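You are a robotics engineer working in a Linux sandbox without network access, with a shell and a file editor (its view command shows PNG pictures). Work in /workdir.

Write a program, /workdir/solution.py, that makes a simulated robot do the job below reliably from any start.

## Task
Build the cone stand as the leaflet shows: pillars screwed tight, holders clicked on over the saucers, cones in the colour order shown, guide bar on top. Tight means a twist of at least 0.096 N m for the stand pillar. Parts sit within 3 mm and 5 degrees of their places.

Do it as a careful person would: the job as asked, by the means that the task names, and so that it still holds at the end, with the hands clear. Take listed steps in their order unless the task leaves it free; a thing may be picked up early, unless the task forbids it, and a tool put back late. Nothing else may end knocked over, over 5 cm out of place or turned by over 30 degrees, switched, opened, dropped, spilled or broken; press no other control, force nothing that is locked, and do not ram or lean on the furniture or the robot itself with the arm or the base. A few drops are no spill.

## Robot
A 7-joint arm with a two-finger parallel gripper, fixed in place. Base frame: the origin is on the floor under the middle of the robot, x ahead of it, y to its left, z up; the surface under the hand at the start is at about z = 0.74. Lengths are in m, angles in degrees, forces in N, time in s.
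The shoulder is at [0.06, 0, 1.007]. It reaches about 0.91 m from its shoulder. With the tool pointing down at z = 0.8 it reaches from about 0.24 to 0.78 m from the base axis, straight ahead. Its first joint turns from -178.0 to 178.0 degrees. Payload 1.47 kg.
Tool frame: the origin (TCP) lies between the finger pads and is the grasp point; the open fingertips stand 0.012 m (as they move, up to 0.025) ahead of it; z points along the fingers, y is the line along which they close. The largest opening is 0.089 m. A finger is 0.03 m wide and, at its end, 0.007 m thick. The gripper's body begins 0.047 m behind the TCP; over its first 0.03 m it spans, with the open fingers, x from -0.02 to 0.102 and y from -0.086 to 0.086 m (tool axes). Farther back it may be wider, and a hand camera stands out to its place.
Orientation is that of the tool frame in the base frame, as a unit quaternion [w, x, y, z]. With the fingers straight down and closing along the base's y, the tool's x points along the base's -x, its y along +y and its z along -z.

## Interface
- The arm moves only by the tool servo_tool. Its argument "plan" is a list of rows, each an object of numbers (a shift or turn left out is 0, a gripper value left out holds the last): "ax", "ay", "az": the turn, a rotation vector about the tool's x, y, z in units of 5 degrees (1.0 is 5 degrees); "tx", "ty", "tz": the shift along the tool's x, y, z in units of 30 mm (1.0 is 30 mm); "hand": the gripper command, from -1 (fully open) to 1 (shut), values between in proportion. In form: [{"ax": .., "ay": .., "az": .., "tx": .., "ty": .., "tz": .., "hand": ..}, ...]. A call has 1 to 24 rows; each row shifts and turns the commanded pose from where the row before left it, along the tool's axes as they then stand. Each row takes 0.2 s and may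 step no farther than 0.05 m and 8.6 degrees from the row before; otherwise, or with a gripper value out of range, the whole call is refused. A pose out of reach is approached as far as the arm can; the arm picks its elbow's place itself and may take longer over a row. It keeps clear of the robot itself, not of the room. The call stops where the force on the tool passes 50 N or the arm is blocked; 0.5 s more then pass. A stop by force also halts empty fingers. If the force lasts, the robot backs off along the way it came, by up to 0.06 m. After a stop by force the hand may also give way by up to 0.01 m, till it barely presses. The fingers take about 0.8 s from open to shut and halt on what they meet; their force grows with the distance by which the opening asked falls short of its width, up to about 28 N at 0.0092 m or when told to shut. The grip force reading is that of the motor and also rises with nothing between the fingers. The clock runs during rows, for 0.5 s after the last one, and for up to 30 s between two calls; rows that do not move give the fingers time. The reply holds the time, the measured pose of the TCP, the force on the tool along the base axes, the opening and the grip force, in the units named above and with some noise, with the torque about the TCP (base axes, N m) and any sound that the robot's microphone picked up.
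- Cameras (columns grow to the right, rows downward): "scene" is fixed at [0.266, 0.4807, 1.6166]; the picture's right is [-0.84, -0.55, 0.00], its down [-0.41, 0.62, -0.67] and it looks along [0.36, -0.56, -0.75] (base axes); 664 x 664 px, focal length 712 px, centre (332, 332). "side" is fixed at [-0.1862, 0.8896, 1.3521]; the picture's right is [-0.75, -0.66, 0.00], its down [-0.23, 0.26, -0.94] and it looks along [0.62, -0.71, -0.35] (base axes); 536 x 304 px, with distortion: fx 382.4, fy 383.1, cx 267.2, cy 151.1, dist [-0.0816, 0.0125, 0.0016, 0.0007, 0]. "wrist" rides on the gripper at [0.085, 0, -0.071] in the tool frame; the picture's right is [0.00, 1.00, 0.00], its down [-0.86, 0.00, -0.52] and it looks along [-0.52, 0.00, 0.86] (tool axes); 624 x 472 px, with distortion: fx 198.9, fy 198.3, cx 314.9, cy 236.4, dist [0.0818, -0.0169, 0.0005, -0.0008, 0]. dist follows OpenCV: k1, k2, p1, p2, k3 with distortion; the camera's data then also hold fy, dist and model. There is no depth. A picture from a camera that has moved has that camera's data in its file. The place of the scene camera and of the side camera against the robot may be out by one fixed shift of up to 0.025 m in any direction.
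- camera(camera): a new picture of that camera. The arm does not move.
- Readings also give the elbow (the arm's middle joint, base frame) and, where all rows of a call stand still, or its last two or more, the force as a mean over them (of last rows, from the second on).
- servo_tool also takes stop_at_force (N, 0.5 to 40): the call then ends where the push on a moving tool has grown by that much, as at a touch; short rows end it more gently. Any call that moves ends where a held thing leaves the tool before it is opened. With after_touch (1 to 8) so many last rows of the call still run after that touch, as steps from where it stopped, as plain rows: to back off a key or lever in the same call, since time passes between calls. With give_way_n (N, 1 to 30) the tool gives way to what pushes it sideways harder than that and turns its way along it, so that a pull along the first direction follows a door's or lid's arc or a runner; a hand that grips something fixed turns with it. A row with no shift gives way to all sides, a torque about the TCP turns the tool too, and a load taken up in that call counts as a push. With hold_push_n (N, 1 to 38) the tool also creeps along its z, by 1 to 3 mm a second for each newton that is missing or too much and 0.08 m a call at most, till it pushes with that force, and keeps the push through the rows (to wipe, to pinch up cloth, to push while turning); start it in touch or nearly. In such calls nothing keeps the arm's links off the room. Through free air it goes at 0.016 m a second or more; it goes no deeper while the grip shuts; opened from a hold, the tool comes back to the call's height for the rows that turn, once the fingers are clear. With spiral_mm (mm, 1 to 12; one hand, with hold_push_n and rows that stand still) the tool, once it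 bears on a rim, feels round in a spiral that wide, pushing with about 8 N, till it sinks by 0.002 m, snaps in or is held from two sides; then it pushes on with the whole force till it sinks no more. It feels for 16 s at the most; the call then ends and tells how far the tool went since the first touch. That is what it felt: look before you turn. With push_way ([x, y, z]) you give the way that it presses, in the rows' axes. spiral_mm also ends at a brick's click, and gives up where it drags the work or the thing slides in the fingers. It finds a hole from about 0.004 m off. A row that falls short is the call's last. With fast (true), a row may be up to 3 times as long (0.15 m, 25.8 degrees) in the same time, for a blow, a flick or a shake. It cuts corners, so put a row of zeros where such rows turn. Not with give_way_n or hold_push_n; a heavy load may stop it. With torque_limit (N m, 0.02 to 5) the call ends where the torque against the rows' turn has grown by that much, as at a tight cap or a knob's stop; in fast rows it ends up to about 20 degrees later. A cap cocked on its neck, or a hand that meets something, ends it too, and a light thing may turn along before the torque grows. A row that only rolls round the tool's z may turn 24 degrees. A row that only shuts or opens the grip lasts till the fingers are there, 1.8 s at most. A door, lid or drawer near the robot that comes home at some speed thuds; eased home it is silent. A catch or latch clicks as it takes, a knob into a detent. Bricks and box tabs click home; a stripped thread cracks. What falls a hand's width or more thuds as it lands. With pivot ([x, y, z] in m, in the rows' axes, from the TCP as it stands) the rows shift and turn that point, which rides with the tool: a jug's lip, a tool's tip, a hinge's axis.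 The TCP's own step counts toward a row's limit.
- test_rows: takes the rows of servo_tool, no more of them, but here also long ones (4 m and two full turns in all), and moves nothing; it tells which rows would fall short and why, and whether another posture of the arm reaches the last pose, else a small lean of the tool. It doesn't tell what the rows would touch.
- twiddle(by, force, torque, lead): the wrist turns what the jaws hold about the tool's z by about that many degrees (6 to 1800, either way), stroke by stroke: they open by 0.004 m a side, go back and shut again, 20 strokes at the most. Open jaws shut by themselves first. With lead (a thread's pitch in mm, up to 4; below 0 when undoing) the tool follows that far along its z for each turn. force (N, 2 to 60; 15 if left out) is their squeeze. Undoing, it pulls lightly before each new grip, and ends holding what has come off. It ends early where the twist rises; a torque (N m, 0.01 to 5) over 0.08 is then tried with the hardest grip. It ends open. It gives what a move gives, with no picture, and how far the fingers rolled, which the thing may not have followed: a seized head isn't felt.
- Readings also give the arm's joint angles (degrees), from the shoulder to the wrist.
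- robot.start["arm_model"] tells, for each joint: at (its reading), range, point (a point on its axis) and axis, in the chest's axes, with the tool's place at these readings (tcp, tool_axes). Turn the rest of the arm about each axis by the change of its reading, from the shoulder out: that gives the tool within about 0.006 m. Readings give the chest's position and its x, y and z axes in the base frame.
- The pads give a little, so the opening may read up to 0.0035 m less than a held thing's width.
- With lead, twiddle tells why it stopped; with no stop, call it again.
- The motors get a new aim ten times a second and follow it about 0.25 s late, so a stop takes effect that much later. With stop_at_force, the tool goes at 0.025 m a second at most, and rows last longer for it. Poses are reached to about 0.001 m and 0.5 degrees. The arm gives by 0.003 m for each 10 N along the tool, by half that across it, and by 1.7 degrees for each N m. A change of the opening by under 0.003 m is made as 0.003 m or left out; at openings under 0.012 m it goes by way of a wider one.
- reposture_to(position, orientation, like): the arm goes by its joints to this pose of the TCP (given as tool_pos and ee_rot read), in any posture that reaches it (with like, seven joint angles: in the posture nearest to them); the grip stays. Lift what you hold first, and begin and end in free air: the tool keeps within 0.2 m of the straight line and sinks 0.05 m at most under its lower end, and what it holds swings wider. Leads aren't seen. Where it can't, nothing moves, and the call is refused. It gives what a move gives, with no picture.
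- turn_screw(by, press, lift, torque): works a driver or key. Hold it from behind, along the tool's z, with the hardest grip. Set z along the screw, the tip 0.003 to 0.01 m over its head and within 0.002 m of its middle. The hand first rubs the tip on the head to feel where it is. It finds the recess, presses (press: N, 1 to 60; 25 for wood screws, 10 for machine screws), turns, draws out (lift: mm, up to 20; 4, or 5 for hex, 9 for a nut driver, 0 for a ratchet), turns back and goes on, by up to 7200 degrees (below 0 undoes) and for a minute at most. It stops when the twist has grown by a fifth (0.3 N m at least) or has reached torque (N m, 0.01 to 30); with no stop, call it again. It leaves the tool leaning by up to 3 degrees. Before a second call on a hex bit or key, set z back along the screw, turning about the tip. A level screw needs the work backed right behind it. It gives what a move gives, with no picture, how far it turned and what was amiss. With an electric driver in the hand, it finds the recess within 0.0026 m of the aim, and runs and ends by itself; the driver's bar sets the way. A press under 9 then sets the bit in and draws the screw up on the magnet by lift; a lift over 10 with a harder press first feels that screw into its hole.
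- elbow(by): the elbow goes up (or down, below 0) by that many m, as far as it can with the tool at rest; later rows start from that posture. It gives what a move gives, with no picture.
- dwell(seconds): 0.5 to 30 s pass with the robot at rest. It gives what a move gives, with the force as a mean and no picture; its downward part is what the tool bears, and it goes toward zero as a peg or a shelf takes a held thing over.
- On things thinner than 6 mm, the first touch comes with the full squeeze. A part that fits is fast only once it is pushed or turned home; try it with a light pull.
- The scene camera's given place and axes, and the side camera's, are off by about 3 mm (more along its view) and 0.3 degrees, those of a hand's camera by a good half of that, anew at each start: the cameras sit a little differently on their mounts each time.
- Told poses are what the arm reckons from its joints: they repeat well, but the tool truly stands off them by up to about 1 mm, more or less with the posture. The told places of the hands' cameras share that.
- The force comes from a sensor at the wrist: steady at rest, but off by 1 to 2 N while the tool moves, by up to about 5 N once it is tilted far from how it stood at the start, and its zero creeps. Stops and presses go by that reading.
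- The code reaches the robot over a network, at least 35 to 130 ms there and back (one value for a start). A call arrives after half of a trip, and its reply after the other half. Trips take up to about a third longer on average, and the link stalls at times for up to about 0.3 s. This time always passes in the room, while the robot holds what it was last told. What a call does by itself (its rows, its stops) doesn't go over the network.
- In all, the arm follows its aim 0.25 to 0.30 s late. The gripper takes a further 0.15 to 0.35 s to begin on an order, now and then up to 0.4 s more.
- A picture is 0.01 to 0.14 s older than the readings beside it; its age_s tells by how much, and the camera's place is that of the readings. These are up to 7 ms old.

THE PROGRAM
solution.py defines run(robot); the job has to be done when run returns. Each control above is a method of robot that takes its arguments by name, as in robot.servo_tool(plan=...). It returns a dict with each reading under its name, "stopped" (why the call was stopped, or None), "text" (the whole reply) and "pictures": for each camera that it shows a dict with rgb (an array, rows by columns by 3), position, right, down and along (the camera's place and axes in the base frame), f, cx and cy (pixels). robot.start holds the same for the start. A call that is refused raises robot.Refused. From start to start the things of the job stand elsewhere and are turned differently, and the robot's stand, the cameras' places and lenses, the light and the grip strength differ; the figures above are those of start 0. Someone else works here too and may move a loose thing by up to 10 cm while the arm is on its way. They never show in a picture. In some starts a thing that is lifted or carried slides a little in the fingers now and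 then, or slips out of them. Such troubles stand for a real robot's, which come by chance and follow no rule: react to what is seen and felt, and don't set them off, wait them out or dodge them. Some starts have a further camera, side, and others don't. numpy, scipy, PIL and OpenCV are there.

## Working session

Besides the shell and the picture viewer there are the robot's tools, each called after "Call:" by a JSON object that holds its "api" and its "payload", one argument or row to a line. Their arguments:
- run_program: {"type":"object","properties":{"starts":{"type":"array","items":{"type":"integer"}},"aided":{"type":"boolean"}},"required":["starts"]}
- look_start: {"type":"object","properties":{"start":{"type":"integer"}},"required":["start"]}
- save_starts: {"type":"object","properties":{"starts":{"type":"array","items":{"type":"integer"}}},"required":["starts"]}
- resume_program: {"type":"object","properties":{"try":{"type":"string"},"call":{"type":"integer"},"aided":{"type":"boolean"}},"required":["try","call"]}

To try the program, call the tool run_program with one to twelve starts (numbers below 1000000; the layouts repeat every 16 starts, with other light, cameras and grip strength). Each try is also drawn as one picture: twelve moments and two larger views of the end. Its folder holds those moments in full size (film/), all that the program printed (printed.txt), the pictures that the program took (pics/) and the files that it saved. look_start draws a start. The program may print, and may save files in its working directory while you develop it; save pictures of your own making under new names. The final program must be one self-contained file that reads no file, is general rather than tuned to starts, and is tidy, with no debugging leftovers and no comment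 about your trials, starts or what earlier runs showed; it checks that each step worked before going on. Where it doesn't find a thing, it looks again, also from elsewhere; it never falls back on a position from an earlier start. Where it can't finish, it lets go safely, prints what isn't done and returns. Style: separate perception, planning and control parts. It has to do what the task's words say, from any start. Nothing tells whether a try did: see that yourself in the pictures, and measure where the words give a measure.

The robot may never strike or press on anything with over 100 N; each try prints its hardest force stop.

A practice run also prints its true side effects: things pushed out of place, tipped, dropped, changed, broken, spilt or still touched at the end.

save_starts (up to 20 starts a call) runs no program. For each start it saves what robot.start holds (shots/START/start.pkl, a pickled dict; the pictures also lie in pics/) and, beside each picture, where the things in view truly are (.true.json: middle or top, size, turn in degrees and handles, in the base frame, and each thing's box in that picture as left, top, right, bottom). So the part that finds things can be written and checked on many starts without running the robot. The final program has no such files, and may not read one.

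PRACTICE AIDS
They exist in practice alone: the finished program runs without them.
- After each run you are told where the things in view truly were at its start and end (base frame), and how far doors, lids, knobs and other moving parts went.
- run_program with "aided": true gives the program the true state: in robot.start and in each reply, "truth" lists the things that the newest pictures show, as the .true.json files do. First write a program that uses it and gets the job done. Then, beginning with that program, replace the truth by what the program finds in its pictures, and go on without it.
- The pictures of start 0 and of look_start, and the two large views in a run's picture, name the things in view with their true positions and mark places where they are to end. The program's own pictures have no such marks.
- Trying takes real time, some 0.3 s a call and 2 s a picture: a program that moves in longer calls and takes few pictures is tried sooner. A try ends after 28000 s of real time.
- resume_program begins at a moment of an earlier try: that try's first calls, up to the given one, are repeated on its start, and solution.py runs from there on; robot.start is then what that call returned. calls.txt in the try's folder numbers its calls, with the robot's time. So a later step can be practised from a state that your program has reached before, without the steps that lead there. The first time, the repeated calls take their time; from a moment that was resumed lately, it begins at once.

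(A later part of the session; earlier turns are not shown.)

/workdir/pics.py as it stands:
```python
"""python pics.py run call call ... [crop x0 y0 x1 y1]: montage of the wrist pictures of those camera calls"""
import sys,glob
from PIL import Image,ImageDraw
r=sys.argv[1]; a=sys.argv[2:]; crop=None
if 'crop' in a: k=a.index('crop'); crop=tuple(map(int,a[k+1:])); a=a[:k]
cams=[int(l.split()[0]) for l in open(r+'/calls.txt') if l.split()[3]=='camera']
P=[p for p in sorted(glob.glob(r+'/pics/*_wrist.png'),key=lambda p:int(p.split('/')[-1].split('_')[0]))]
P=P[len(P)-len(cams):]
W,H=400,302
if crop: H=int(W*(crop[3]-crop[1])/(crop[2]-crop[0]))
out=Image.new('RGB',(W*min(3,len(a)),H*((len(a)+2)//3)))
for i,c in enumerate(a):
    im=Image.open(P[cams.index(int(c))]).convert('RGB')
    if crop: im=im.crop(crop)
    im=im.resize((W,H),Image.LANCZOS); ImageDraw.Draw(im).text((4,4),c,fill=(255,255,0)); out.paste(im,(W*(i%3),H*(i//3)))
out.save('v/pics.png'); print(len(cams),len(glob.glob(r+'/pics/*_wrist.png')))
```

```bash
cd /workdir && cat src/f_control.py src/b_kit.py
```

```text
# ======================================================================================
# Control
# ======================================================================================

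ROW_KEYS = ("tx", "ty", "tz", "ax", "ay", "az")
ROW_UNITS = np.r_[[0.030] * 3, np.radians([5.0] * 3)]
MOST_ROWS = 24
MOST_TWIST = 30.0
MOST_PULL = 5.0  # newtons; a harder pull would lift the base
PRESS_FORCES = (15.0, 22.0, 28.0, 33.0, 38.0, 38.0)
LAST_PUSH = 0.004  # of the arm's give, for some 12 N more
OUT_OF_REACH = "out of reach"


class Trouble(Exception):
    """A step did not go as planned."""


class Moved(Trouble):
    """A thing is no longer where it was seen."""


class Caught(Trouble):
    """The held part cannot be lifted."""


def stepwise(start, poses, stride):
    """The poses, with more put in between so that no row is longer than stride or turns too far."""
    steps = []
    for goal in poses:
        angle = np.degrees(np.linalg.norm(rotation_between(start, goal)))
        count = int(np.ceil(max(distance(start, goal) / stride, angle / 8.0, 1e-6)))
        steps += [blend(start, goal, (k + 1) / count) for k in range(count)]
        start = goal
    return steps


def row_between(a, b):
    step = np.r_[apply(inverse(a), b[:3, 3]), rotation_between(a, b)] / ROW_UNITS
    return dict(zip(ROW_KEYS, map(float, step)))


class Arm:
    """Moves the tool and the fingers, and takes the wrist camera's pictures."""

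    def __init__(self, robot):
        self.robot = robot
        self.note(robot.start)
        self.camera = Camera(robot.start["pictures"]["wrist"], self.tool)

    def note(self, reply):
        w, x, y, z = reply["ee_rot"]
        self.tool = pose(reply["tool_pos"], Rotation.from_quat((x, y, z, w)).as_matrix())
        self.opening, self.joints = reply["width"], reply["joint angles"]
        self.text = reply.get("text", "")
        self.stopped = reply.get("stopped") or (OUT_OF_REACH if OUT_OF_REACH in self.text else None)
        return self.stopped

    def servo(self, rows, **options):
        return self.note(self.robot.servo_tool(plan=rows, **options))

    def view(self):
        picture = self.robot.camera(camera="wrist")["pictures"]["wrist"]
        return View(self.camera, picture, self.tool[:3, 3], self.opening)

    def is_flipped(self):
        """Whether the wrist is bent the other way round than usual."""
        return abs(self.joints[4]) > 100 or self.joints[5] < 0

    def is_twisted(self):
        """Also, whether the upper arm has drifted round its own axis, as it does when upright."""
        return self.is_flipped() or abs(self.joints[2]) > MOST_TWIST

    def reposture(self, tool):
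        """Goes to a pose in free air with the elbow up; False if the arm finds no way there."""
        x, y, z, w = map(float, Rotation.from_matrix(tool[:3, :3]).as_quat())
        like = [float(bearing(tool[:3, 3] - SHOULDER)), -10, 0, 110, 0, 50, 0]
        try:
            self.note(self.robot.reposture_to(position=tool[:3, 3].tolist(), orientation=[w, x, y, z],
                                              like=like))
        except self.robot.Refused:
            return False
        return True

    def follow(self, poses, stride=0.04, **options):
        """Moves through the poses; returns why it was stopped, or None."""
        steps = stepwise(self.tool, poses, stride)
        for first in range(0, len(steps), MOST_ROWS - 2):
            chunk = stepwise(self.tool, steps[first:first + MOST_ROWS - 2], 0.045)[:MOST_ROWS]
            if self.servo(list(map(row_between, [self.tool] + chunk, chunk)), **options):
                break
        return self.stopped

    def move(self, poses, stride=0.04):
        if self.follow(poses, stride):
            raise Trouble("a move was stopped: " + self.stopped)

    def traverse(self, poses):
        """Like move; if a joint comes to its limit, the arm comes back the way it went."""
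        start, stop = self.tool, self.follow(poses)
        if stop == OUT_OF_REACH:
            reached = np.argmin([np.abs(tool - self.tool).sum() for tool in poses])
            self.follow(poses[:reached][::-1] + [start])
        if stop:
            raise Trouble("a move was stopped: " + stop)

    def align(self, goal):
        """Moves to a pose nearby and corrects what is left over."""
        for _ in range(3):
            miss = np.linalg.norm(((self.tool - goal)[:3, 3] * (1, 1, 0.3)))
            if miss < 0.0006 and np.abs(rotation_between(self.tool, goal)).max() < np.radians(0.35):
                break
            self.move([goal], 0.015)

    def lower(self, goal, force=4.0, stride=0.003):
        """Goes gently to a pose, but no farther than a touch; returns the height still left."""
        self.follow([goal], stride, stop_at_force=force)
        return self.tool[2, 3] - goal[2, 3]

    def descend(self, goal, *gentleness):
        """Like lower, after lining up straight over the pose."""
        self.align(shift(z=self.tool[2, 3] - goal[2, 3]) @ goal)
        return self.lower(goal, *gentleness)

    def rise(self, height):
        """Goes straight up by that much, or as far as the arm reaches."""
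        self.move([lifted(self.tool, self.tool[2, 3] + height)], 0.012)

    def lift(self, height):
        """Like rise, with a part in the hand; comes back down if something holds the part back."""
        start, goal = self.tool, lifted(self.tool, self.tool[2, 3] + height)
        for _ in range(3):
            before, stop = self.tool[2, 3], self.follow([goal], 0.004, stop_at_force=MOST_PULL)
            if stop in (None, OUT_OF_REACH):
                return
            if "force" not in stop:
                raise Trouble("a move was stopped: " + stop)
            if self.tool[2, 3] < before + 0.002:  # or else the part may just have come free
                break
        self.lower(start)
        raise Caught("the part is held back")

    def climb(self, height):
        """Goes straight up to a height, even where a joint at its limit turns the tool on the way."""
        for _ in range(8):
            rise = height - self.tool[2, 3]
            if rise < 0.005 or self.follow([shift(z=rise) @ self.tool], 0.025) != OUT_OF_REACH:
                break

    def shove(self, way):
        """Bears lightly on what the fingertips may touch, and goes along a way."""
        pressed = shift(z=-SHOVE_DEPTH) @ self.tool
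        self.follow([pressed, pose(way) @ pressed], 0.004, stop_at_force=15.0)

    def open_to(self, opening):
        self.servo([{"hand": float(np.clip(1 - 2 * opening / OPEN, -1, 1))}])

    def shut(self):
        self.open_to(0.0)

    def push(self, force, rows):
        """Pushes straight down with a steady force, giving way to the sides."""
        down = [float(value) for value in -self.tool[2, :3]]
        self.servo([{}] * rows, hold_push_n=force, push_way=down, give_way_n=1.0)

    def press(self):
        """Pushes down ever harder till something snaps in, then eases off; True if it snapped."""
        for force in PRESS_FORCES:
            self.push(force, 12)
            if "snap" in self.text:
                break
        else:
            self.follow([shift(z=-LAST_PUSH) @ self.tool], 0.0005)
        snapped = "snap" in self.text
        self.push(1.0, 8)
        return snapped

    def is_set_to_roll(self):
        """Whether the tool points straight down, with room in the last joint to either side."""
        return angle_between(self.tool[:3, 2], -UP) < 1.5 and abs(self.joints[6]) < 60

    def screw(self, angle, torque):
        """Turns the thing between the jaws, up to a torque; returns how far, and if it is tight."""
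        self.note(self.robot.twiddle(by=angle, force=15, torque=torque,
                                     lead=THREAD_PITCH * float(np.sign(angle))))
        rolled = re.search(r"fingers rolled: (-?[\d.]+)", self.text)
        return abs(float(rolled[1])) if rolled else 0.0, "rose to the torque" in self.text
# ======================================================================================
# The kit: shapes of the parts, each in its own frame (origin at its foot, z along its axis)
# ======================================================================================

TABLE = 0.74
BOARD_THICKNESS = 0.009
BASE_TOP = 0.016
SPINDLES = [(x, 0.005) for x in (-0.075, 0.0, 0.075)]  # left to right, lettering in front
STUDS = [(x, 0.005) for x in (-0.128, 0.128)]
PEGS = [(0.02, -0.005), (0.10, -0.005), (-0.02, 0.005), (-0.10, 0.005)]  # for either way round
SPINDLE_TOP, STUD_TOP = 0.068, 0.025
PILLAR_SHOULDER, PILLAR_LENGTH = 0.165, 0.180
THREAD_PITCH = 1.25  # mm
LEAFLET_SIZE, LEAFLET_LEAN = (0.42, 0.297), 29.5
LEAFLET_FACE = shift(z=0.004) @ turn("x", 90 - LEAFLET_LEAN)  # x to the reader's right, y up the page
CONE_COLOURS = ("red", "teal", "yellow")
LEAST_MATCHES = {"plain": 0.21, **dict.fromkeys(CONE_COLOURS, 0.11)}  # yarn has soft edges


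@dataclass
class Rest:
    """One way in which a thing lies on the table, and how the search for it goes."""
    frame: np.ndarray  # the thing's pose over the point of the table under its middle
    slices: tuple  # heights over the table at which its cross-section is sought
    yaws: tuple = (0,)
    flips: tuple = (0,)  # further turns that look alike in cross-section
    slack: tuple = (0.006, 3.0)  # how far its height and tilt may differ from this rest
    cue: str = None  # what to seek, if not its colour


@dataclass
class Kind:
    name: str
    count: int
    solids: list
    rests: list
    round: bool = False
    level_tilts: tuple = (0.0,)  # the tilts at which it rests on a level surface
    rings: tuple = ()

    def __post_init__(self):
        self.colour = self.solids[0].colour
        self.least_match = LEAST_MATCHES.get(self.colour, 0.16)
        self.loose = self.colour not in ("white", "wood")  # a part that goes onto the base
        self.plate = not self.loose and self.name != "leaflet"
        self.bulk = self.solids[1 if self.name == "leaflet" else 0]
        self.corners = np.vstack([solid.corners for solid in self.solids])
        self.middle = (self.corners.min(axis=0) + self.corners.max(axis=0)) / 2
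        self.radius = np.linalg.norm(self.corners - self.middle, axis=1).max()


def lying(length, height, tilt):
    """Pose of a round part on its side, with its middle at that height."""
    return shift(z=height) @ turn("y", tilt) @ shift(z=-length / 2)


def make_kinds():
    half, whole = tuple(range(0, 180, 15)), tuple(range(0, 360, 20))
    fine = tuple(range(0, 180, 3))
    between = BOARD_THICKNESS / 2
    width, height = LEAFLET_SIZE
    page = apply(LEAFLET_FACE @ shift(y=height / 2), block(width, height, -0.002, 0))
    prop = [(x, y, z) for x in (-0.205, 0.205) for y, z in ((0.002, 0), (0.193, 0), (0.135, 0.235))]
    kinds = [
        Kind("leaflet", 1, [Solid(page, "white"), Solid(prop)],
             [Rest(shift(), (0.012, 0.04, 0.08), tuple(range(0, 360, 3)), slack=(0.001, 1.0))]),
        Kind("pillar board", 1,
             [Solid(block(0.30, 0.21, 0, BOARD_THICKNESS), "wood")]
             + [Solid(lathe((0.003, BOARD_THICKNESS), (0.003, 0.018), sides=6, at=at)) for at in PEGS],
             [Rest(shift(), (0.008,), fine, slack=(0.001, 0.1))]),
        Kind("cone board", 1, [Solid(block(0.29, 0.20, 0, BOARD_THICKNESS), "wood")],
             [Rest(shift(), (0.008,), fine, slack=(0.001, 0.1))]),
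        Kind("base", 1,
             [Solid(block(0.30, 0.11, 0, BASE_TOP), "white")]
             + [Solid(lathe((0.003, BASE_TOP), (0.003, SPINDLE_TOP), sides=8, at=at))
                for at in SPINDLES]
             + [Solid(lathe((0.004, BASE_TOP), (0.004, STUD_TOP), sides=8, at=at)) for at in STUDS],
             [Rest(shift(), (0.015,), fine, slack=(0.001, 0.1))]),
        Kind("bar", 1, [Solid(block(0.28, 0.02, 0, 0.008), "black")],
             [Rest(shift(z=z), (z + 0.006,), fine, slack=(0.005, 2.0)) for z in (0.017, 0.003)],
             False, (0.0, 90.0),
             [Ring(0.0064, 0.0085, x) for x, _ in SPINDLES] + [Ring(0.004, 0.008, x) for x, _ in STUDS]),
        Kind("saucer", 3, [Solid(lathe((0.0284, 0), (0.0288, 0.012)), "black")],
             [Rest(shift(z=0.007), (0.014,), slack=(0.006, 12.0))], True, (0.0, 180.0),
             [Ring(0.0042, 0.0026), Ring(0.0263, 0.012)]),
        Kind("holder", 3, [Solid(lathe((0.017, 0), (0.0118, 0.05)), "grey")],
             [Rest(lying(0.05, 0.015 + between, 95.7), (0.02,), half, (0, 180)),
              Rest(shift(z=between), (0.012, 0.03, 0.046))], True, (0.0, 95.8),
             [Ring(0.0027, 0.05)])]
    for colour in CONE_COLOURS:
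        kinds.append(Kind(
            colour + " cone", 1,
            [Solid(lathe((0.021, 0.008), (0.0275, 0.0135), (0.0205, 0.0855), (0.013, 0.089)), colour),
             Solid(lathe((0.023, 0), (0.023, 0.003)), "plain"),
             Solid(lathe((0.0125, 0.089), (0.0116, 0.1)), "plain")],
            [Rest(shift(z=0.007), (0.025, 0.055, 0.085))]
            + [Rest(lying(0.1, z, tilt), (z,), half, (0, 180), (0.008, 12.0))
               for z, tilt in ((0.025, 95.6), (0.038, 82.0))], True, (0.0, 95.6)))
    kinds.append(Kind(
        "pillar", 2,
        [Solid(lathe((0.0098, 0), (0.0098, PILLAR_SHOULDER), sides=6), "plain"),
         Solid(lathe((0.0035, PILLAR_SHOULDER), (0.0035, PILLAR_LENGTH - 0.004), (0.002, PILLAR_LENGTH),
                     sides=8), "plain")],
        [Rest(shift(z=BOARD_THICKNESS), (0.03, 0.055, 0.08, 0.105, 0.13, 0.155),
              flips=(0, 20, 40), slack=(0.004, 0.5), cue="upright edges"),
         Rest(lying(PILLAR_SHOULDER, 0.0085 + between, 90) @ turn("z", 30), (0.014,), fine, (0, 180),
              (0.006, 6.0), "pale")], level_tilts=(0.0, 90.0)))
    return {kind.name: kind for kind in kinds}


KINDS = make_kinds()


@dataclass(eq=False)
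class Thing:
    kind: Kind
    pose: np.ndarray
    match: float = 0.0  # the share of its outline that the pictures confirmed
    support: float = 0.0  # the same for all its edges, inner ones too
    slack: tuple = (0.002, 3.0)  # how unsure its height and its tilt are
    seat: np.ndarray = None  # once mounted, its pose in the frame of the base

    @property
    def middle(self):
        return apply(self.pose, self.kind.middle)

    @property
    def tilt(self):
        return angle_between(self.pose[:3, 2], UP)

    @property
    def attitude(self):
        return "upright" if self.tilt < 45 else "lying" if self.tilt < 135 else "upturned"

    @property
    def edge_points(self):
        return apply(self.pose, np.vstack([solid.edge_points for solid in self.kind.solids]))

    def gap(self, points):
        local = apply(inverse(self.pose), points)
        return np.min([solid.gap(local) for solid in self.kind.solids], axis=0)
```

```bash
cd /workdir && sed -n 425,470p runs/065_start140/calls.txt | cut -c1-220; python pics.py runs/065_start140 441 443 448 523 525 654 656 658 846
```

```text
425 973.6 s camera
426 977.5 s servo_tool
427 977.5 s camera
428 981.6 s servo_tool
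429 981.7 s camera
430 994.7 s servo_tool
431 998.8 s servo_tool
432 998.8 s camera
433 1000.8 s servo_tool
434 1000.8 s camera
435 1001.9 s servo_tool
436 1002.7 s servo_tool
437 1003.5 s servo_tool
438 1006.9 s servo_tool
439 1008.2 s servo_tool
440 1011.0 s servo_tool
441 1011.1 s camera
442 1015.3 s servo_tool
443 1015.4 s camera
444 1018.4 s servo_tool
445 1019.1 s servo_tool
446 1019.9 s servo_tool
447 1020.7 s servo_tool
448 1020.8 s camera
449 1022.0 s servo_tool
450 1022.8 s servo_tool
451 1023.5 s servo_tool
452 1025.2 s servo_tool
453 1026.2 s servo_tool
454 1027.0 s servo_tool
455 1028.6 s servo_tool
456 1029.6 s servo_tool
457 1030.3 s servo_tool
458 1031.1 s servo_tool
459 1032.6 s servo_tool
460 1033.6 s servo_tool
461 1034.3 s servo_tool
462 1035.9 s servo_tool
463 1036.9 s servo_tool
464 1037.7 s servo_tool
465 1039.1 s servo_tool
466 1040.0 s servo_tool
467 1040.8 s servo_tool
468 1041.6 s servo_tool
469 1042.4 s servo_tool
470 1044.0 s servo_tool
153 154
```

View /workdir/v/pics.png

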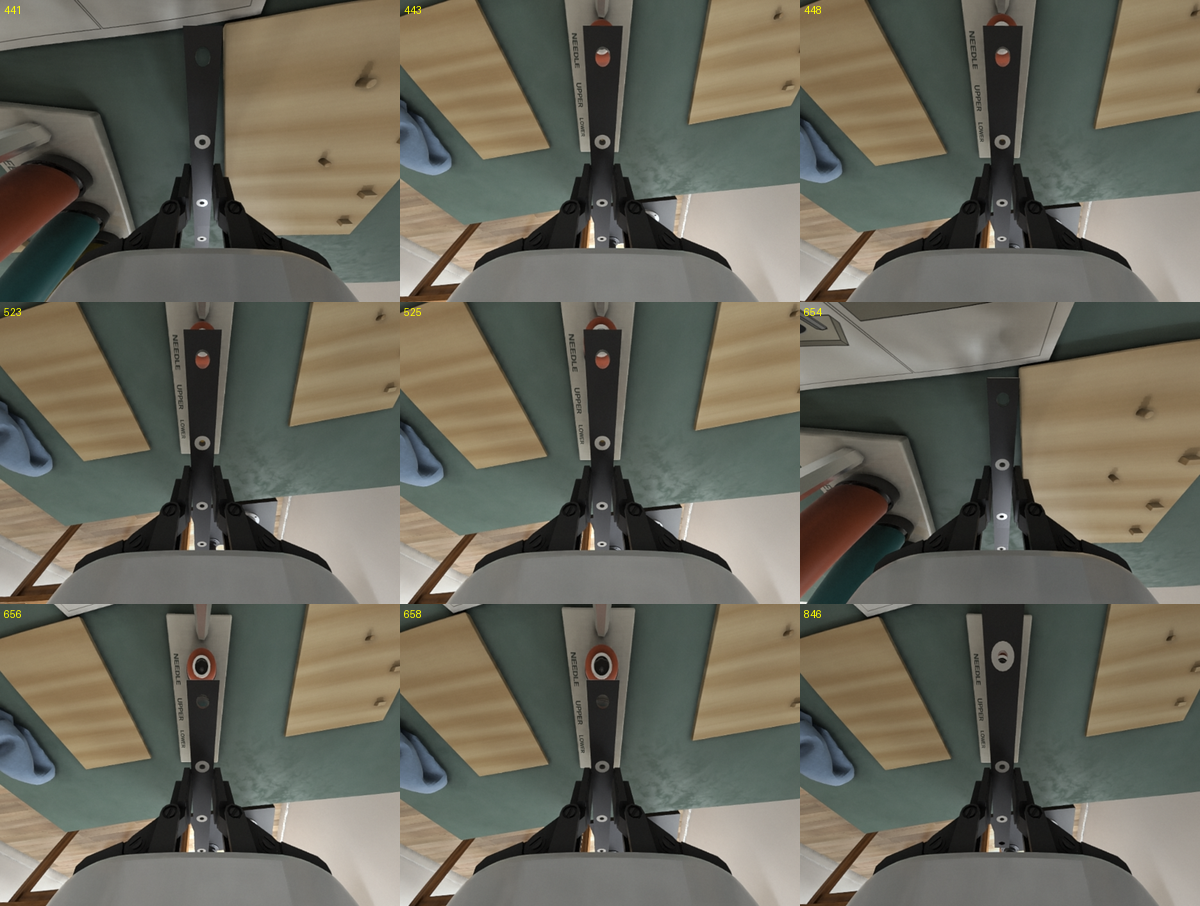

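```bash
cd /workdir && cat src/d_perception.py | sed -n 560,924p
```

```text
def is_shown(thing, view, others):
    """Whether a view from near by shows the thing at its pose."""
    rows = measure_edges(thing, view, outline(thing, view, others), FINE[-1])
    match = confirmed_share(rows, thing.pose)
    if thing.kind.colour in CONE_COLOURS + ("plain",):  # their rims take on the ground's colour
        return match > (0.15 if thing.kind.colour == "plain" else 0.12)
    return match > (0.15 if thing.kind.plate else 0.085) and bare_rim(thing, view, others)[1] < 0.5


def wall_contrast(saucer, view):
    """How unevenly a saucer's upper side is shaded from its middle outwards: its hollow shows a wall."""
    top = 0.0 if saucer.attitude == "upturned" else 0.012
    rings = np.array([lathe((radius, top), sides=24) for radius in np.arange(0.015, 0.0261, 0.001)])
    pixels, seen = view.project(apply(saucer.pose, rings))
    shades = np.log(sample(view.contrast[..., 2], pixels) + 4)
    spans = np.ptp(shades, axis=0)[seen.all(axis=0)]
    return np.percentile(spans, 70) if len(spans) > 6 else None


def pin_lead(pillar, views, others):
    """How much better the views bear out a pillar's pin where its pose has it than at the other end."""
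    shares = []
    for way in (pillar, turned_over(pillar)):
        pins = [[piece for piece in outline(way, view, others) if piece[1][:, 2].min() > 0.16]
                for view in views]
        rows = np.vstack([measure_edges(way, view, pin, FINE[1]) for view, pin in zip(views, pins)])
        shares.append((rows[:, 1].sum() + 5 * UNSEEN_PIN) / (len(rows) + 5))
    return shares[0] - shares[1]


def turned_over(part):
    """A part like this one, with its body in the same place but its ends swapped."""
    height = part.kind.solids[0].corners[:, 2].max()
    return Thing(part.kind, part.pose @ shift(z=height) @ turn("x", 180), slack=part.slack)


def best_views(thing, views, count=4):
    """The views that show the thing from nearest by."""
    seeing = [view for view in views if in_sight(thing, view) > 0.3]
    return sorted(seeing, key=lambda view: np.linalg.norm(view.pose[:3, 3] - thing.middle))[:count]


def clashes(thing, others):
    """Whether the thing would take up the same room as one of the others."""
    middle = thing.kind.solids[0].corners.mean(axis=0)
    core = apply(thing.pose, np.vstack([middle, (thing.kind.solids[0].corners + middle) / 2]))
    return any(other.kind.bulk.gap(apply(inverse(other.pose), core)).min() < -0.002
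               for other in others if other.kind.colour != "wood" or thing.kind.colour == "wood")


def level_under(point, things):
    """The height of the table, a board or the base under a point."""
    spot = np.array([point[0], point[1], TABLE + 0.004])
    plates = [thing.kind.solids[0] for thing in things if thing.kind.plate and thing.gap(spot) < 0]
    return TABLE + max((plate.corners[:, 2].max() for plate in plates), default=0.0)


def laid_flat(thing, level):
    """The pose nearest to the thing's in which it rests on a level surface."""
    swing = min((tilt - thing.tilt for tilt in thing.kind.level_tilts), key=abs)
    hinge = unit(np.cross(UP, thing.pose[:3, 2])) * np.radians(swing)
    frame = pose(thing.middle, cv2.Rodrigues(hinge)[0] @ thing.pose[:3, :3]) @ pose(-thing.kind.middle)
    return shift(z=level - apply(frame, thing.kind.corners)[:, 2].min()) @ frame


def propped_poses(saucer, things):
    """The poses nearest to a saucer's in which it leans on the edge of a board or of the base."""
    radius, foot = saucer.kind.corners[:, 0].max(), saucer.pose[:3, 3]
    for plate in (thing for thing in things if thing.kind.plate):
        solid = plate.kind.solids[0]
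        gaps = solid.normals @ apply(inverse(plate.pose), foot) + solid.offsets
        side = np.argmax(gaps - np.abs(solid.normals[:, 2]))
        if -0.005 < gaps[side] < radius:
            tilt = np.arctan2(solid.corners[:, 2].max(), max(gaps[side], 0) + radius)
            downhill = bearing(plate.pose[:3, :3] @ solid.normals[side])
            yield (shift(*foot[:2], TABLE + radius * np.sin(tilt)) @ turn("z", downhill)
                   @ turn("y", np.degrees(tilt)))


def settle(thing, views, others):
    """Takes the thing to rest on what is under it, unless the views speak against that."""
    level = level_under(thing.middle, others) if thing.kind.loose else TABLE
    flat = Thing(thing.kind, laid_flat(thing, level), slack=FLAT)
    corners = apply(flat.pose, thing.kind.corners) + 0.004 * UP
    sunk = thing.kind.loose and any(other.gap(corners).min() < -0.002
                                    for other in others if not other.kind.loose)
    rests = [flat] if abs(flat.middle[2] - thing.middle[2]) < 0.006 and not sunk else []
    if thing.kind.name == "saucer":
        rests += [Thing(thing.kind, frame, slack=(0.0005, 1.0))
                  for frame in propped_poses(thing, others)]
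    for rest in rests:
        fit({rest: resting_stiffness(rest)}, views, others, reaches=(0.003, 0.002, 0.001, 0.001))
    best = max(rests, key=lambda rest: rest.match, default=thing)
    alike = angle_between(best.pose[:3, 2], thing.pose[:3, 2]) < 6
    if best.match > (0.7 if alike else 0.9) * thing.match or not thing.kind.loose:
        thing.pose, thing.match, thing.slack = best.pose, best.match, best.slack


def poses_round(thing, away, count):
    """The thing's pose and some beside it, from which to start a fit."""
    return [thing.pose] + [shift(*offset) @ thing.pose for offset in lathe((away, 0), sides=count)]


def is_borne(thing, known):
    """Whether there is something for a thing to rest on; a pillar is too long to stay up anywhere."""
    if thing.kind.name == "pillar":
        return room_under(thing.edge_points, []) < 0.04
    return room_under(thing.edge_points, known) < 0.025


def distinct(trials, count):
    """The best things among trials of (merit, thing), each with a place of its own."""
    found = []
    for _, thing in sorted(trials, key=lambda trial: -trial[0]):
        if len(found) < count and not clashes(thing, found):
            found.append(thing)
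    return found


def find(kind, count, slices, known, earlier, may_have_fallen):
    """Up to count things of a kind, apart from the known things. Earlier poses serve as hints."""
    seeds = [(1.0, rest, place) for rest, place in search(kind, slices, 2 * count + 1)]
    if kind.name == "pillar":
        seeds += [(1.4, kind.rests[0], board.pose @ shift(*peg))
                  for board in known if board.kind.name == "pillar board" for peg in PEGS]
    starts = [(favour, Thing(kind, place @ turn("z", flip) @ rest.frame, slack=rest.slack), known)
              for favour, rest, place in seeds for flip in rest.flips]
    unmounted = [thing for thing in known if thing.seat is None]  # a part may sit over mounted ones
    starts += [(1.1, Thing(kind, frame, slack=thing.slack), unmounted) for thing in earlier
               for frame in (poses_round(thing, 0.011, 6) if kind.name == "pillar" else [thing.pose])]
    if may_have_fallen:
        starts += [(0.9, thing, unmounted) for thing in search_fallen(kind, slices, known, count + 6)]
    trials = []
    for favour, thing, rivals in starts:
        views = best_views(thing, slices.views)
        if views and not clashes(thing, rivals):
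            fit({thing: resting_stiffness(thing)}, views, known)
            if thing.match > kind.least_match and not clashes(thing, rivals) and is_borne(thing, known):
                trials.append((favour * thing.match, thing))
    sure = [thing for thing in distinct(trials, count) if thing.match > 0.275]
    if kind.name == "pillar" and may_have_fallen and len(sure) < count:
        on_white = search_on_white(kind, slices.views, known + sure)
        trials += [(pillar.match, pillar) for pillar in on_white]
    found = distinct(trials, count)
    for thing in found:
        settle(thing, best_views(thing, slices.views) or slices.views, known)
        lies = kind.name == "pillar" and thing.attitude == "lying"
        if lies and pin_lead(thing, slices.views, known) <= 0:
            thing.pose = turned_over(thing).pose
    return found


def slips(frame, pads):
    """Trials for a held part: where it was, and where it may have slid or swung to."""
    firm = stiffness(frame, (0.0003, 0.0003, 0.0003), (0.2, 0.3, 0.2), pads)
    slack = stiffness(frame, (0.003, 0.0003, 0.004), (0.5, 6.0, 0.5), pads)
    moves = [shift(x=-0.004), shift(x=0.004), turn("y", -8), turn("y", 8)]
    moves += [shift(z=z) for z in (0.004, 0.009, 0.016, 0.024)]
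    return ([(frame, firm, FINE[2:]), (frame, slack, COARSE), (frame, slack, FINE)]
            + [(pads @ move @ inverse(pads) @ frame, slack, FINE) for move in moves])


def pillar_slips(frame, pads, spin):
    """Like slips, for a pillar; spin tells how its six sides lie between the pads."""
    pivot = shift(z=apply(inverse(frame), pads[:3, 3])[2])
    lever = np.eye(6)
    lever[:3, 3:] = np.cross(pivot[:3, 3] - KINDS["pillar"].middle, np.eye(3))
    firm = lever.T @ stiffness(frame @ spin, (0.0003, 0.0003, 0.0003), (0.5, 0.3, 2.0), frame) @ lever
    slack = lever.T @ stiffness(frame @ spin, (0.001, 0.0003, 0.004), (1.0, 3.0, 4.0), frame) @ lever
    moves = [shift(z=-z) for z in (0, -0.004, 0.004, 0.009, 0.016, 0.024, 0.032, 0.04)]
    moves += [pivot @ turn("y", angle) @ inverse(pivot) for angle in (-10, -5, 5, 10)]
    return ([(frame @ spin, firm, FINE[2:]), (frame @ spin, slack, COARSE)]
            + [(frame @ move @ spin, slack, FINE) for move in moves])


def lettering_in_front(base, views):
    """Whether the base's lettering lies along its frame's -y edge rather than along its +y edge."""
    along, across = np.arange(-0.1, 0.1, 0.001), np.arange(0.041, 0.048, 0.001)
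    strip = np.dstack(np.meshgrid(along, across, [BASE_TOP]))
    ink = []
    for side in (-1, 1):
        wiggles = []
        for view in best_views(base, views):
            pixels, seen = view.project(apply(base.pose, strip * (1, side, 1)))
            shades = np.log(sample(view.contrast[..., 2], pixels) + 4)
            wiggles.append(np.abs(shades[:, 2:] - shades[:, :-2])[seen[:, 2:] & seen[:, :-2]])
        ink.append(np.median(np.concatenate(wiggles)))
    return ink[0] > ink[1]


def read_colour_order(leaflet, views):
    """The cones' colours from left to right in the leaflet's drawing of the finished stand."""
    panel = np.dstack(np.meshgrid(np.arange(0.005, 0.097, 0.001), np.arange(0.04, 0.095, 0.001), [0.0]))
    amounts = np.zeros((len(CONE_COLOURS),) + panel.shape[:2])
    for view in views:
        pixels, seen = view.project(apply(leaflet.pose @ LEAFLET_FACE, panel))
        if seen.all():
            amounts += [sample(view.likely[colour], pixels) for colour in CONE_COLOURS]
    columns = ndimage.gaussian_filter1d(amounts.sum(axis=1), 4, axis=1)
    places = columns.argmax(axis=1)
    if columns.max(axis=1).min() < 3 or np.diff(np.sort(places)).min() < 10:
        return None
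    return [CONE_COLOURS[k] for k in np.argsort(places)]


class Scene:
    """What is known of the things on the table and in the hand."""

    def __init__(self):
        self.things = []
        self.held = self.in_tool = self.as_grasped = None
        self.doubted = []  # places at which a thing seemed to be gone
        self.bare_table = self.cloth_height = np.zeros((len(GRID_X), len(GRID_Y)))

    def one(self, name):
        return next((thing for thing in self.things if thing.kind.name == name), None)

    def loose(self, name):
        return [thing for thing in self.things if thing.kind.name == name and thing.seat is None]

    def mounted(self, name=None):
        return [thing for thing in self.things
                if thing.seat is not None and name in (None, thing.kind.name)]

    def missing(self):
        return [kind.name for kind in KINDS.values()
                if sum(thing.kind is kind for thing in self.things) < kind.count]

    def take_stock(self, views, hints=()):
        """Finds anew all that is neither mounted nor held; hints are where a part may have fallen."""
        slices, known = Slices(views), []
        held = [self.held] if self.held else []
        for kind in KINDS.values():
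            count = kind.count - sum(thing.kind is kind for thing in self.mounted() + held)
            earlier = [thing for thing in self.loose(kind.name) if thing is not self.held]
            hinted = [hint for hint in hints if hint.kind is kind]
            found = find(kind, count, slices, known, earlier + hinted, bool(hinted)) if count else []
            if held and kind.loose:  # what it hides is taken to be still there
                found = (found + [thing for thing in earlier if not clashes(thing, found)])[:count]
            if earlier and not kind.loose:
                for thing in found:
                    turned = earlier[0].pose[:3, 0] @ thing.pose[:3, 0] < 0 and kind.plate
                    earlier[0].pose = thing.pose @ turn("z", 180 * turned)
                found = earlier
            known += found
            if kind.name == "base":
                self.follow_base()
                known += self.mounted()
        self.things = known + held
        self.bare_table = slices.at("table", 0.0) > 0.3
        self.cloth_height = np.max([height * (slices.at("cloth", height) > 0.5)
                                    for height in (0.012, 0.026, 0.04, 0.055)], axis=0)

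    def calibrate(self, views):
        """Fits the camera's mount on the large flat things, and tells the base's front."""
        plates = [thing for thing in self.things if thing.kind.plate]
        for _ in range(2):
            for thing in plates:
                thing.pose = laid_flat(thing, TABLE)
            priors = {thing: resting_stiffness(thing) for thing in plates}
            fit(priors, views, self.things, calibrate=True)
        base = self.one("base")
        if not lettering_in_front(base, views):
            base.pose = base.pose @ turn("z", 180)

    def follow_base(self):
        for thing in self.mounted():
            thing.pose = self.one("base").pose @ thing.seat

    def doubt(self, thing):
        """Notes that a thing seems gone; False if it seemed so before and was found there again."""
        first = all(np.linalg.norm(thing.middle - place) > 0.005 for place in self.doubted)
        self.doubted.append(thing.middle)
        return first

    def moved_part(self, view):
        """A loose part whose place now shows bare ground, or None."""
        for part in self.things:
            if part.kind.loose and part.seat is None and part is not self.held:
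                if bare_rim(part, view, self.things)[0] > 0.85 and self.doubt(part):
                    return part
        return None

    def adopt(self, thing, fitted, view):
        """Gives a thing its fitted pose, unless the view leaves a doubt that it is still there."""
        others = [other for other in self.things if other is not thing]
        if not is_shown(fitted, view, others) and self.doubt(thing):
            return False
        thing.pose, thing.match = fitted.pose, fitted.match
        return True

    def track_base(self, views):
        """Fits the base anew from close views; False if the last one does not show it there."""
        base = self.one("base")
        trial = base.pose, resting_stiffness(base, 0.005, 10.0), COARSE
        shown = self.adopt(base, best_fit(base, [trial], views, self.things), views[-1])
        self.follow_base()
        return shown

    def refine(self, part, views):
        """Fits a loose part anew from close views; False if the last one does not show it there."""
        height, tilt = np.minimum(part.slack, (0.0015, 4.0))
        trials = [(frame, stiffness(frame, (0.003, 0.003, height), (tilt, tilt, 8.0)), FINE)
                  for frame in poses_round(part, 0.005, 4)]
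        return self.adopt(part, best_fit(part, trials, views, self.things), views[-1])

    def tell_ends(self, part, views):
        """Swaps a part's ends if close views show that they were mixed up; True if it did."""
        others = [thing for thing in self.things if thing is not part]
        if part.kind.name == "saucer":
            contrast = wall_contrast(part, views[-1])
            upturned = part.attitude == "upturned"
            wrong = contrast is not None and (contrast > HOLLOW_CONTRAST) == upturned
        elif part.kind.name == "pillar" and part.attitude == "lying":
            wrong = pin_lead(part, views, others) < -0.1
        else:
            wrong = False
        if wrong:
            part.pose = turned_over(part).pose
        return wrong

    def confirm_seated(self, part, seat, view):
        """Whether a part that was let go is seen on its seat, rather than beside or over it."""
        seated = self.one("base").pose @ seat
        trial = seated, stiffness(seated, (0.0015, 0.0015, 0.0005), (0.5, 0.5, 1.0)), FINE
        best = best_fit(part, [trial], [view], self.things)
        part.match, part.slack = best.match, (0.003, 6.0)
        others = [other for other in self.things if other is not part]
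        return is_shown(best, view, others) and distance(best.pose, seated) < 0.004

    def grasp(self, part, tool):
        """Notes a part as held; the pads have centred it and squared it up between them."""
        frame = inverse(tool) @ part.pose @ pose(part.kind.middle)
        way = frame[:3, 0 if part.kind.name == "bar" else 2]
        if abs(way[1]) < 0.7:
            swing = np.cross(way, unit(way * (1, 0, 1)))
        else:
            swing = np.cross(way, (0, np.sign(way[1]), 0))
        centred = pose(frame[:3, 3] * (1, 0, 1), cv2.Rodrigues(swing)[0] @ frame[:3, :3])
        self.held = part
        self.in_tool = self.as_grasped = centred @ pose(-part.kind.middle)

    def release(self, tool):
        self.held.pose = tool @ self.in_tool
        self.held = None

    def note_sag(self, tool, sag):
        """The held part has been felt to hang that much lower than was thought."""
        self.in_tool = inverse(tool) @ shift(z=-sag) @ tool @ self.in_tool

    def track_held(self, view):
        """Checks the held part's pose in the tool: it can slide and swing between the pads."""
        held, tool = self.held, view.tool
        frame, pads = tool @ self.in_tool, tool @ shift(z=fingertip_reach(view.opening) - 0.008)
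        if held.kind.name == "pillar":
            spin = turn("z", 30 * (view.opening > ON_CORNERS))
            trials, doubt = pillar_slips(frame, pads, spin), 0.005
        else:
            spin, trials, doubt = np.eye(4), slips(frame, pads), 0.0015
        least_depth = apply(self.as_grasped, held.kind.middle)[2] - doubt  # it cannot slide upwards
        best = best_fit(held, trials, [view], self.things,
                        lambda copy: apply(inverse(tool), copy.middle)[2] > least_depth)
        held.pose, held.match, held.support = best.pose @ inverse(spin), best.match, best.support
        self.in_tool = inverse(tool) @ held.pose
```

```bash
cd /workdir && sed -n 250,560p src/d_perception.py
```

```text
    weights, sizes = np.repeat([1.0, -0.6], len(rim)), np.ptp(body.corners, axis=0)
    levers = np.maximum(np.roll(sizes, 1), np.roll(sizes, 2))
    turns = Rotation.random(1000, random).as_matrix()
    places = place + 0.005 * random.normal(size=(len(turns), 3))
    for spread in np.geomspace(1.0, 0.1, 10):
        points = places[:, None] + probes @ turns.transpose(0, 2, 1)
        gaps = room_under(points[:, :len(rim)], known) - 0.003
        costs = np.maximum(-1500 * gaps, 200 * gaps) - evidence(points) @ weights
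        best = np.repeat(np.argsort(costs)[:20], 15)
        steps, swings = spread * random.normal(size=(2, len(best), 3))
        steps[::15] = swings[::15] = 0
        places = places[best] + np.einsum("nij,nj->ni", turns[best], steps * (0.004 + sizes / 8))
        turns = turns[best] @ Rotation.from_rotvec(swings * 0.015 / levers).as_matrix()
    return Thing(kind, pose(places[0], turns[0]) @ pose(-kind.middle), slack=(0.002, 6.0))


def search_fallen(kind, slices, known, limit):
    """The likeliest ways in which a part lies that may have come to rest on other things."""
    views, cue = slices.views, kind.rests[-1].cue or kind.colour
    alike = ("white", "grey", "plain") if cue == "pale" else (cue,)
    rivals = [thing for thing in known if thing.kind.colour in alike or thing.kind.name == "leaflet"]
    images = [view.evidence(cue).clip(-0.5) * (1 - view.covered_by(rivals)) for view in views]

    def evidence(points):
        looks = [view.project(points) for view in views]
        total = sum(sample(image, pixels) * seen for image, (pixels, seen) in zip(images, looks))
        return total / np.maximum(sum(np.float32(seen) for _, seen in looks), 2)

    heights = TABLE + np.array([0.008, 0.02, 0.035, 0.055, 0.08, 0.12])
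    cells = np.stack(np.meshgrid(GRID_X[::2], GRID_Y[::2], heights, indexing="ij"), axis=-1)
    volume = evidence(cells).clip(0) * (room_under(cells[..., None, :], known) < 0.04)
    volume *= slices.inset()[::2, ::2, None] > heights - TABLE + 0.02  # the room is seen past the edge
    blobs = ndimage.gaussian_filter(volume, (1, 1, 0)) - ndimage.gaussian_filter(volume, (5, 5, 0))
    peaks = np.argwhere((blobs == ndimage.maximum_filter(blobs, (7, 7, 11))) & (blobs > 0.15))
    parts = [tumble(kind, cells[peak], evidence, known)
             for peak in sorted(map(tuple, peaks), key=lambda cell: -blobs[cell])[:limit]]
    return [end for part in parts for end in (part, turned_over(part))
            if part.middle[0] > GRID_X[0] + 0.02 and (kind.colour != "black" or end.tilt <= 90)]


def edge_field(view, known):
    """Per pixel, how the edges run that are not those of known things, at twice their angle."""
    shade = cv2.blur(view.contrast[..., 2], (5, 5))[..., None] + 8
    x, y = (cv2.Sobel(view.contrast, -1, *order, scale=1 / 8) / shade for order in ((1, 0), (0, 1)))
    xx, yy, xy = (np.sum(product, axis=-1) for product in (x * x, y * y, x * y))
    new = view.free * (1 - view.covered_by([thing for thing in known if thing.kind.loose]))
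    for thing in (thing for thing in known if not thing.kind.loose):
        for _, points, ways, _, _ in outline(thing, view, known):
            ends = apply(thing.pose, points[:, None] + ways[:, None] * np.array([[-0.004], [0.004]]))
            cv2.polylines(new, np.int32(view.project(ends)[0].round()), False, 0.0, 4)
    weight = new / (xx + yy + 0.025 ** 2)
    return cv2.GaussianBlur(np.dstack([yy - xx, -2 * xy]) * weight[..., None], (0, 0), 1.2)


def rod_scores(rods, fields):
    """For rods of (one end, other end): how well the views show an edge along both of their sides."""
    points = np.linspace(rods[:, 0], rods[:, 1], 12, axis=1)
    total = count = 0.0
    for view, field in fields.items():
        pixels, seen = view.project(points)
        x, y = np.moveaxis(unit(np.gradient(pixels, axis=1)), -1, 0)
        ranges = np.linalg.norm(points - view.pose[:3, 3], axis=-1, keepdims=True)
        side = np.dstack([-y, x]) * view.camera.focal * 0.009 / ranges
        way = np.dstack([x * x - y * y, 2 * x * y]) * seen[..., None]
        edges = [np.sum(sample(field, pixels + sign * side) * way, axis=(1, 2)) for sign in (-1, 1)]
        total, count = total + np.minimum(*edges), count + seen.sum(axis=1)
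    return total / np.maximum(count, 24)


def rods_on(ground, heading):
    """The ways in which a pillar with a heading lies on the base, or leans on the leaflet."""
    def grid(xs, ys, z):
        return np.dstack(np.meshgrid(np.arange(*xs), np.arange(*ys), [z])).reshape(-1, 3)

    way = apply(turn("z", heading), (1, 0, 0))
    if ground.kind.plate:
        middles = grid((-0.15, 0.15, 0.008), (-0.055, 0.055, 0.004), BASE_TOP + 0.0085)
        ends = [middles + sign * way * PILLAR_SHOULDER / 2 for sign in (-1, 1)]
    else:
        tops = apply(LEAFLET_FACE, grid((-0.21, 0.21, 0.006), (0.01, 0.17, 0.012), 0.008))
        rises = tops[:, 2:] - 0.018
        ends = [tops - rises * UP - way * np.sqrt(PILLAR_SHOULDER ** 2 - rises ** 2), tops]
    return apply(ground.pose, np.stack(ends, axis=1))


def along(middle, axis):
    """A frame at a point, with its z along an axis and its y level."""
    return pose(middle) @ turn("z", bearing(axis)) @ turn("y", angle_between(axis, UP))


def combed(pillar, views, known):
    """The best fit from many first guesses round a pillar, whose shadow looks much like it."""
    random, (height, tilt) = np.random.default_rng(0), pillar.slack
    spreads = np.array([1.5 * height, 0.022, 0.03, 0.08, np.radians(1.5 * tilt), 0])
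    for share, count in ((1.0, 40), (0.6, 20), (0.3, 20)):
        frame = along(pillar.middle, pillar.pose[:3, 2])
        steps = share * spreads * random.uniform(-1, 1, (count, 6))
        copies = [Thing(pillar.kind, nudged(frame, step) @ turn("z", spin) @ pose(-pillar.kind.middle),
                        slack=pillar.slack)
                  for step, spin in zip(steps, itertools.cycle((30, 10, 30, 50, 30)))]
        for copy in copies:
            fit({copy: resting_stiffness(copy)}, views, known, COARSE[1:5])
        pillar = max(copies + [pillar], key=lambda copy: copy.match + copy.support)
    return pillar


def search_on_white(kind, views, known):
    """Pillars on ground of their own colour, where only their edges show them."""
    fields, found = {view: edge_field(view, known) for view in views}, []
    for ground in (thing for thing in known if thing.kind.colour == "white"):
        batches = [rods_on(ground, heading) for heading in range(0, 180, 3)]
        rods, scores = np.vstack(batches), np.hstack([rod_scores(batch, fields) for batch in batches])
        for _ in range(4):
            rod = rods[scores.argmax()]
            pillar = Thing(kind, along(rod.mean(axis=0), rod[1] - rod[0]) @ pose(-kind.middle),
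                           slack=FLAT if ground.kind.plate else (0.004, 6.0))
            if scores.max() > 0.24 and (near := best_views(pillar, views)):
                found.append(combed(pillar, near, known))
            scores[np.linalg.norm((rods - rod).mean(axis=1), axis=1) < 0.02] = -1
    return [pillar for pillar in found if pillar.support > 0.25 and pillar.middle[2] > TABLE + 0.005]


def outline(thing, view, others, with_rings=True):
    """The visible edge points of a thing, in pieces of (colour, points, ways, outward, on rim)."""
    eye = apply(inverse(thing.pose), view.pose[:3, 3])
    sight = unit(thing.middle - view.pose[:3, 3])
    nearby = [other for other in others if other is not thing and np.linalg.norm(
        np.cross(other.middle - thing.middle, sight)) < other.kind.radius + thing.kind.radius]
    blockers = [(inverse(other.pose) @ thing.pose, solid)
                for other in nearby for solid in other.kind.solids]

    def unhidden(points, keep, blockers):
        keep = np.flatnonzero(keep)
        keep = keep[view.project(apply(thing.pose, points[keep]))[1]]
        for frame, blocker in blockers:
            starts = apply(frame, points[keep] + 0.004 * unit(eye - points[keep]))
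            keep = keep[~blocker.hides(starts, apply(frame, eye), 0.001)]
        return keep

    pieces = []
    for solid in thing.kind.solids:
        if solid.colour is not None:
            points, faces = solid.edge_points, solid.edge_faces
            first, second = (np.sum(normals * unit(eye - points), axis=1) for normals in faces)
            rim = (first > 0) != (second > 0)
            own = [(np.eye(4), other) for other in thing.kind.solids if other is not solid]
            crease = solid.edge_sharp & (first > 0.1) & (second > 0.1)
            keep = unhidden(points, rim | crease, blockers + own)
            pieces.append((solid.colour, points[keep], solid.edge_ways[keep],
                           (faces[0] + faces[1])[keep], rim[keep]))
    for ring in thing.kind.rings if with_rings else ():
        towards = eye - ring.points
        plain_to_see = (unit(towards)[:, 2] > 0.35) & (np.linalg.norm(towards, axis=1) < 0.27)
        keep = unhidden(ring.points, plain_to_see, blockers)
        pieces.append(("plain", ring.points[keep], ring.ways[keep], ring.outward[keep], keep < 0))
    return [piece for piece in pieces if len(piece[1])]


def measure_edges(thing, view, pieces, reach):
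    """Seeks each outline point's edge across the outline, about as far off as reach.

    Returns rows of: the miss in pixels, its weight, whether it is a rim point, and its
    derivatives by a small move of the thing (6) and of the camera (6).
    """
    frame = inverse(view.pose) @ thing.pose
    project, rows = view.camera.project, []
    for colour, points, ways, outward, rim in pieces:
        seen = apply(frame, points)
        pixels = project(seen)[0]
        slopes = np.stack([(project(seen + 1e-5 * axis)[0] - pixels) / 1e-5 for axis in np.eye(3)], -1)
        across = unit(np.einsum("nij,nj->ni", slopes, ways @ frame[:3, :3].T))[:, ::-1] * (1, -1)
        gain = np.einsum("ni,nij->nj", across, slopes)
        sign = np.where(np.sum(gain * (outward @ frame[:3, :3].T), axis=1) < 0, -1, 1)[:, None]
        across, gain = across * sign, gain * sign
        spread = np.clip(reach * np.linalg.norm(gain, axis=1), 1.2, 14)[:, None]
        span = int(2 * spread.max()) + 4
        steps = np.arange(-span, span + 0.1, 0.5)
        line = pixels[:, None] + steps[:, None] * across[:, None]
        sideways = across[:, None, ::-1] * (1, -1)
        profile = sum(sample(view.contrast, line + k * sideways) for k in (-1.5, 0, 1.5)) / 3
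        strength = np.linalg.norm(profile[:, 5:-3] - profile[:, 3:-5], axis=-1)
        strength /= profile[..., 2].mean(axis=1, keepdims=True) + 8
        steps, trust = steps[4:-4], np.ones_like(strength)
        own = sample(view.likely[colour], line)
        inner = np.maximum(own, np.roll(own, 4, axis=1)) if colour in CONE_COLOURS else own
        border = inner[:, :-8] - (0 if colour == "plain" else own[:, 8:])
        if colour == "grey":  # its shaded faces look black
            own = own + sample(view.likely["black"], line)
            border = np.maximum(border, own[:, :-8] - own[:, 8:])
        if colour == "black":  # it mirrors the colours round it, but stays darker than they are
            border = np.maximum(border, np.log((profile[:, 8:, 2] + 8) / (profile[:, :-8, 2] + 8)) - 0.2)
        trust[rim] = 0.15 + 0.85 * np.clip(border, 0, 1)[rim]
        peak = np.pad((strength[:, 1:-1] >= strength[:, :-2]) & (strength[:, 1:-1] > strength[:, 2:]),
                      ((0, 0), (1, 1)))
        merit = peak * trust * strength / (strength + 0.08) * (sample(view.free, line)[:, 4:-4] > 0.3)
        best = np.clip((merit * np.exp(-0.5 * (steps / spread) ** 2)).argmax(axis=1), 1, len(steps) - 2)
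        each = np.arange(len(best))
        before, top, after = (strength[each, best + k] for k in (-1, 0, 1))
        miss = steps[best] + np.clip(0.25 * (after - before) / (2 * top - before - after + 1e-9), -1, 1)
        own_gain = gain @ frame[:3, :3]
        weight = merit[each, best] / (1 + (miss / spread[:, 0] / 0.6) ** 2) * np.where(rim, 1, 0.5)
        underside = unit(outward) @ thing.pose[2, :3] < -0.6  # blurred by its own shadow
        rows.append(np.column_stack([
            miss, weight * np.where(underside, 0.4, 1), rim * np.where(underside, 0.4, 1),
            own_gain, np.cross(points - thing.kind.middle, own_gain), -gain, -np.cross(seen, gain)]))
    return np.vstack(rows) if rows else np.zeros((0, 15))


def stiffness(frame, places, angles, axes=np.eye(4)):
    """A prior on a pose, in its own axes, from its spreads along and about the given axes."""
    spreads = np.r_[places, np.radians(angles)]
    change = np.kron(np.eye(2), axes[:3, :3].T @ frame[:3, :3])
    return change.T @ np.diag(spreads ** -2) @ change


def resting_stiffness(thing, place=0.008, yaw=20.0):
    height, tilt = thing.slack
    return stiffness(thing.pose, (place, place, height), (tilt, tilt, yaw))


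def by_sides(facing):
    """How far each of some directions in a plane belongs to each of eight sides."""
    return np.maximum(facing @ np.transpose(lathe((1, 0), sides=8))[:2], 0) ** 4


def confirmed_share(rows, frame):
    """The share of a rim that meets edges, on the side where that is least."""
    rows = rows[rows[:, 2] > 0]
    overall = rows[:, 1].sum() / (rows[:, 2].sum() + 10)
    sides = by_sides(unit(rows[:, 3:6] @ frame[:2, :3].T))
    weakest = ((rows[:, 1] @ sides + 3 * overall) / (rows[:, 2] @ sides + 3)).min()
    return np.sqrt(overall * weakest)


def normal_equations(rows):
    """Least squares for one view's rows, allowing that blur swells or shrinks the whole rim."""
    weights = rows[:, 1] / (1 + len(rows) / 60)
    columns = np.c_[rows[:, 3:], rows[:, 0], rows[:, 2] > 0]
    sums = columns.T @ (columns * weights[:, None])
    sums -= np.outer(sums[-1], sums[-1]) / (sums[-1, -1] + 1.5)
    return sums[:12, :12], sums[:12, 12]


def fit(priors, views, others, reaches=COARSE, calibrate=False):
    """Moves things so that their outlines meet the edges in the views.

    priors maps each thing to the stiffness with which it is tied to its present pose.
    With calibrate, the error of the camera's mount is fitted along with them.
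    """
    things, camera = list(priors), views[0].camera
    size = 6 * len(things) + 6
    moved = np.zeros(size)
    moved[-6:] = *camera.error[:3, 3], *rotation_between(np.eye(4), camera.error)
    ties = np.zeros((size, size))
    for k, thing in enumerate(things):
        ties[6 * k:6 * k + 6, 6 * k:6 * k + 6] = priors[thing]
    ties[-6:, -6:] = stiffness(np.eye(4), [0.003] * 3, [0.2] * 3)
    free = slice(0, size if calibrate else size - 6)
    for step_count, reach in enumerate(reaches):
        if step_count % 2 == 0:
            outlines = {thing: [outline(thing, view, others, reach <= 0.003) for view in views]
                        for thing in things}
        normal, pull = ties.copy(), -ties @ moved
        for k, thing in enumerate(things):
            per_view = [measure_edges(thing, view, pieces, reach)
                        for view, pieces in zip(views, outlines[thing])]
            index = np.r_[6 * k:6 * k + 6, size - 6:size]
            for rows in per_view:
                more_normal, more_pull = normal_equations(rows)
                normal[np.ix_(index, index)] += more_normal
                pull[index] += more_pull
            rows = np.vstack(per_view)
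            thing.match = confirmed_share(rows, thing.pose)
            thing.support = rows[:, 1].sum() / (len(rows) + 10)
        step = np.zeros(size)
        step[free] = np.linalg.solve(normal[free, free], pull[free])
        moved += step
        for k, thing in enumerate(things):
            middle = pose(thing.kind.middle)
            thing.pose = nudged(thing.pose @ middle, step[6 * k:6 * k + 6]) @ inverse(middle)
        camera.error = nudged(camera.error, step[-6:])


def best_fit(thing, trials, views, others, is_possible=lambda copy: True):
    """Fits copies of a thing from trials of (pose, prior, reaches); the first is favoured."""
    others = [other for other in others if other is not thing]
    copies = [Thing(thing.kind, frame, slack=thing.slack) for frame, _, _ in trials]
    for copy, (_, prior, reaches) in zip(copies, trials):
        fit({copy: prior}, views, others, reaches)
    return max(copies, key=lambda copy: copy.support * (1.2 if copy is copies[0] else is_possible(copy)))


def in_sight(thing, view):
    return view.project(apply(thing.pose, thing.kind.solids[0].edge_points))[1].mean()


def bare_rim(thing, view, others):
    """How much of a thing's rim has bare ground just inside it: overall, and on the worst side."""
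    pieces = [piece for piece in outline(thing, view, others, False) if piece[0] == thing.kind.colour]
    if not pieces or thing.kind.colour == "plain":
        return 0.0, 0.0
    _, points, _, outward, rim = pieces[0]
    inner, outer = (view.project(apply(thing.pose, points + depth * unit(outward)))[0]
                    for depth in (-0.005, 0.008))
    bare = sample(view.likely["table"] + view.likely["wood"], inner)
    if thing.kind.colour == "white":  # white outside of the rim is as wrong
        bare = np.maximum(bare, sample(view.likely["white"], outer))
    sides = by_sides(unit(outer - inner)) * rim[:, None]
    return bare @ rim / (rim.sum() + 3), (bare @ sides / (sides.sum(axis=0) + 2)).max()
```

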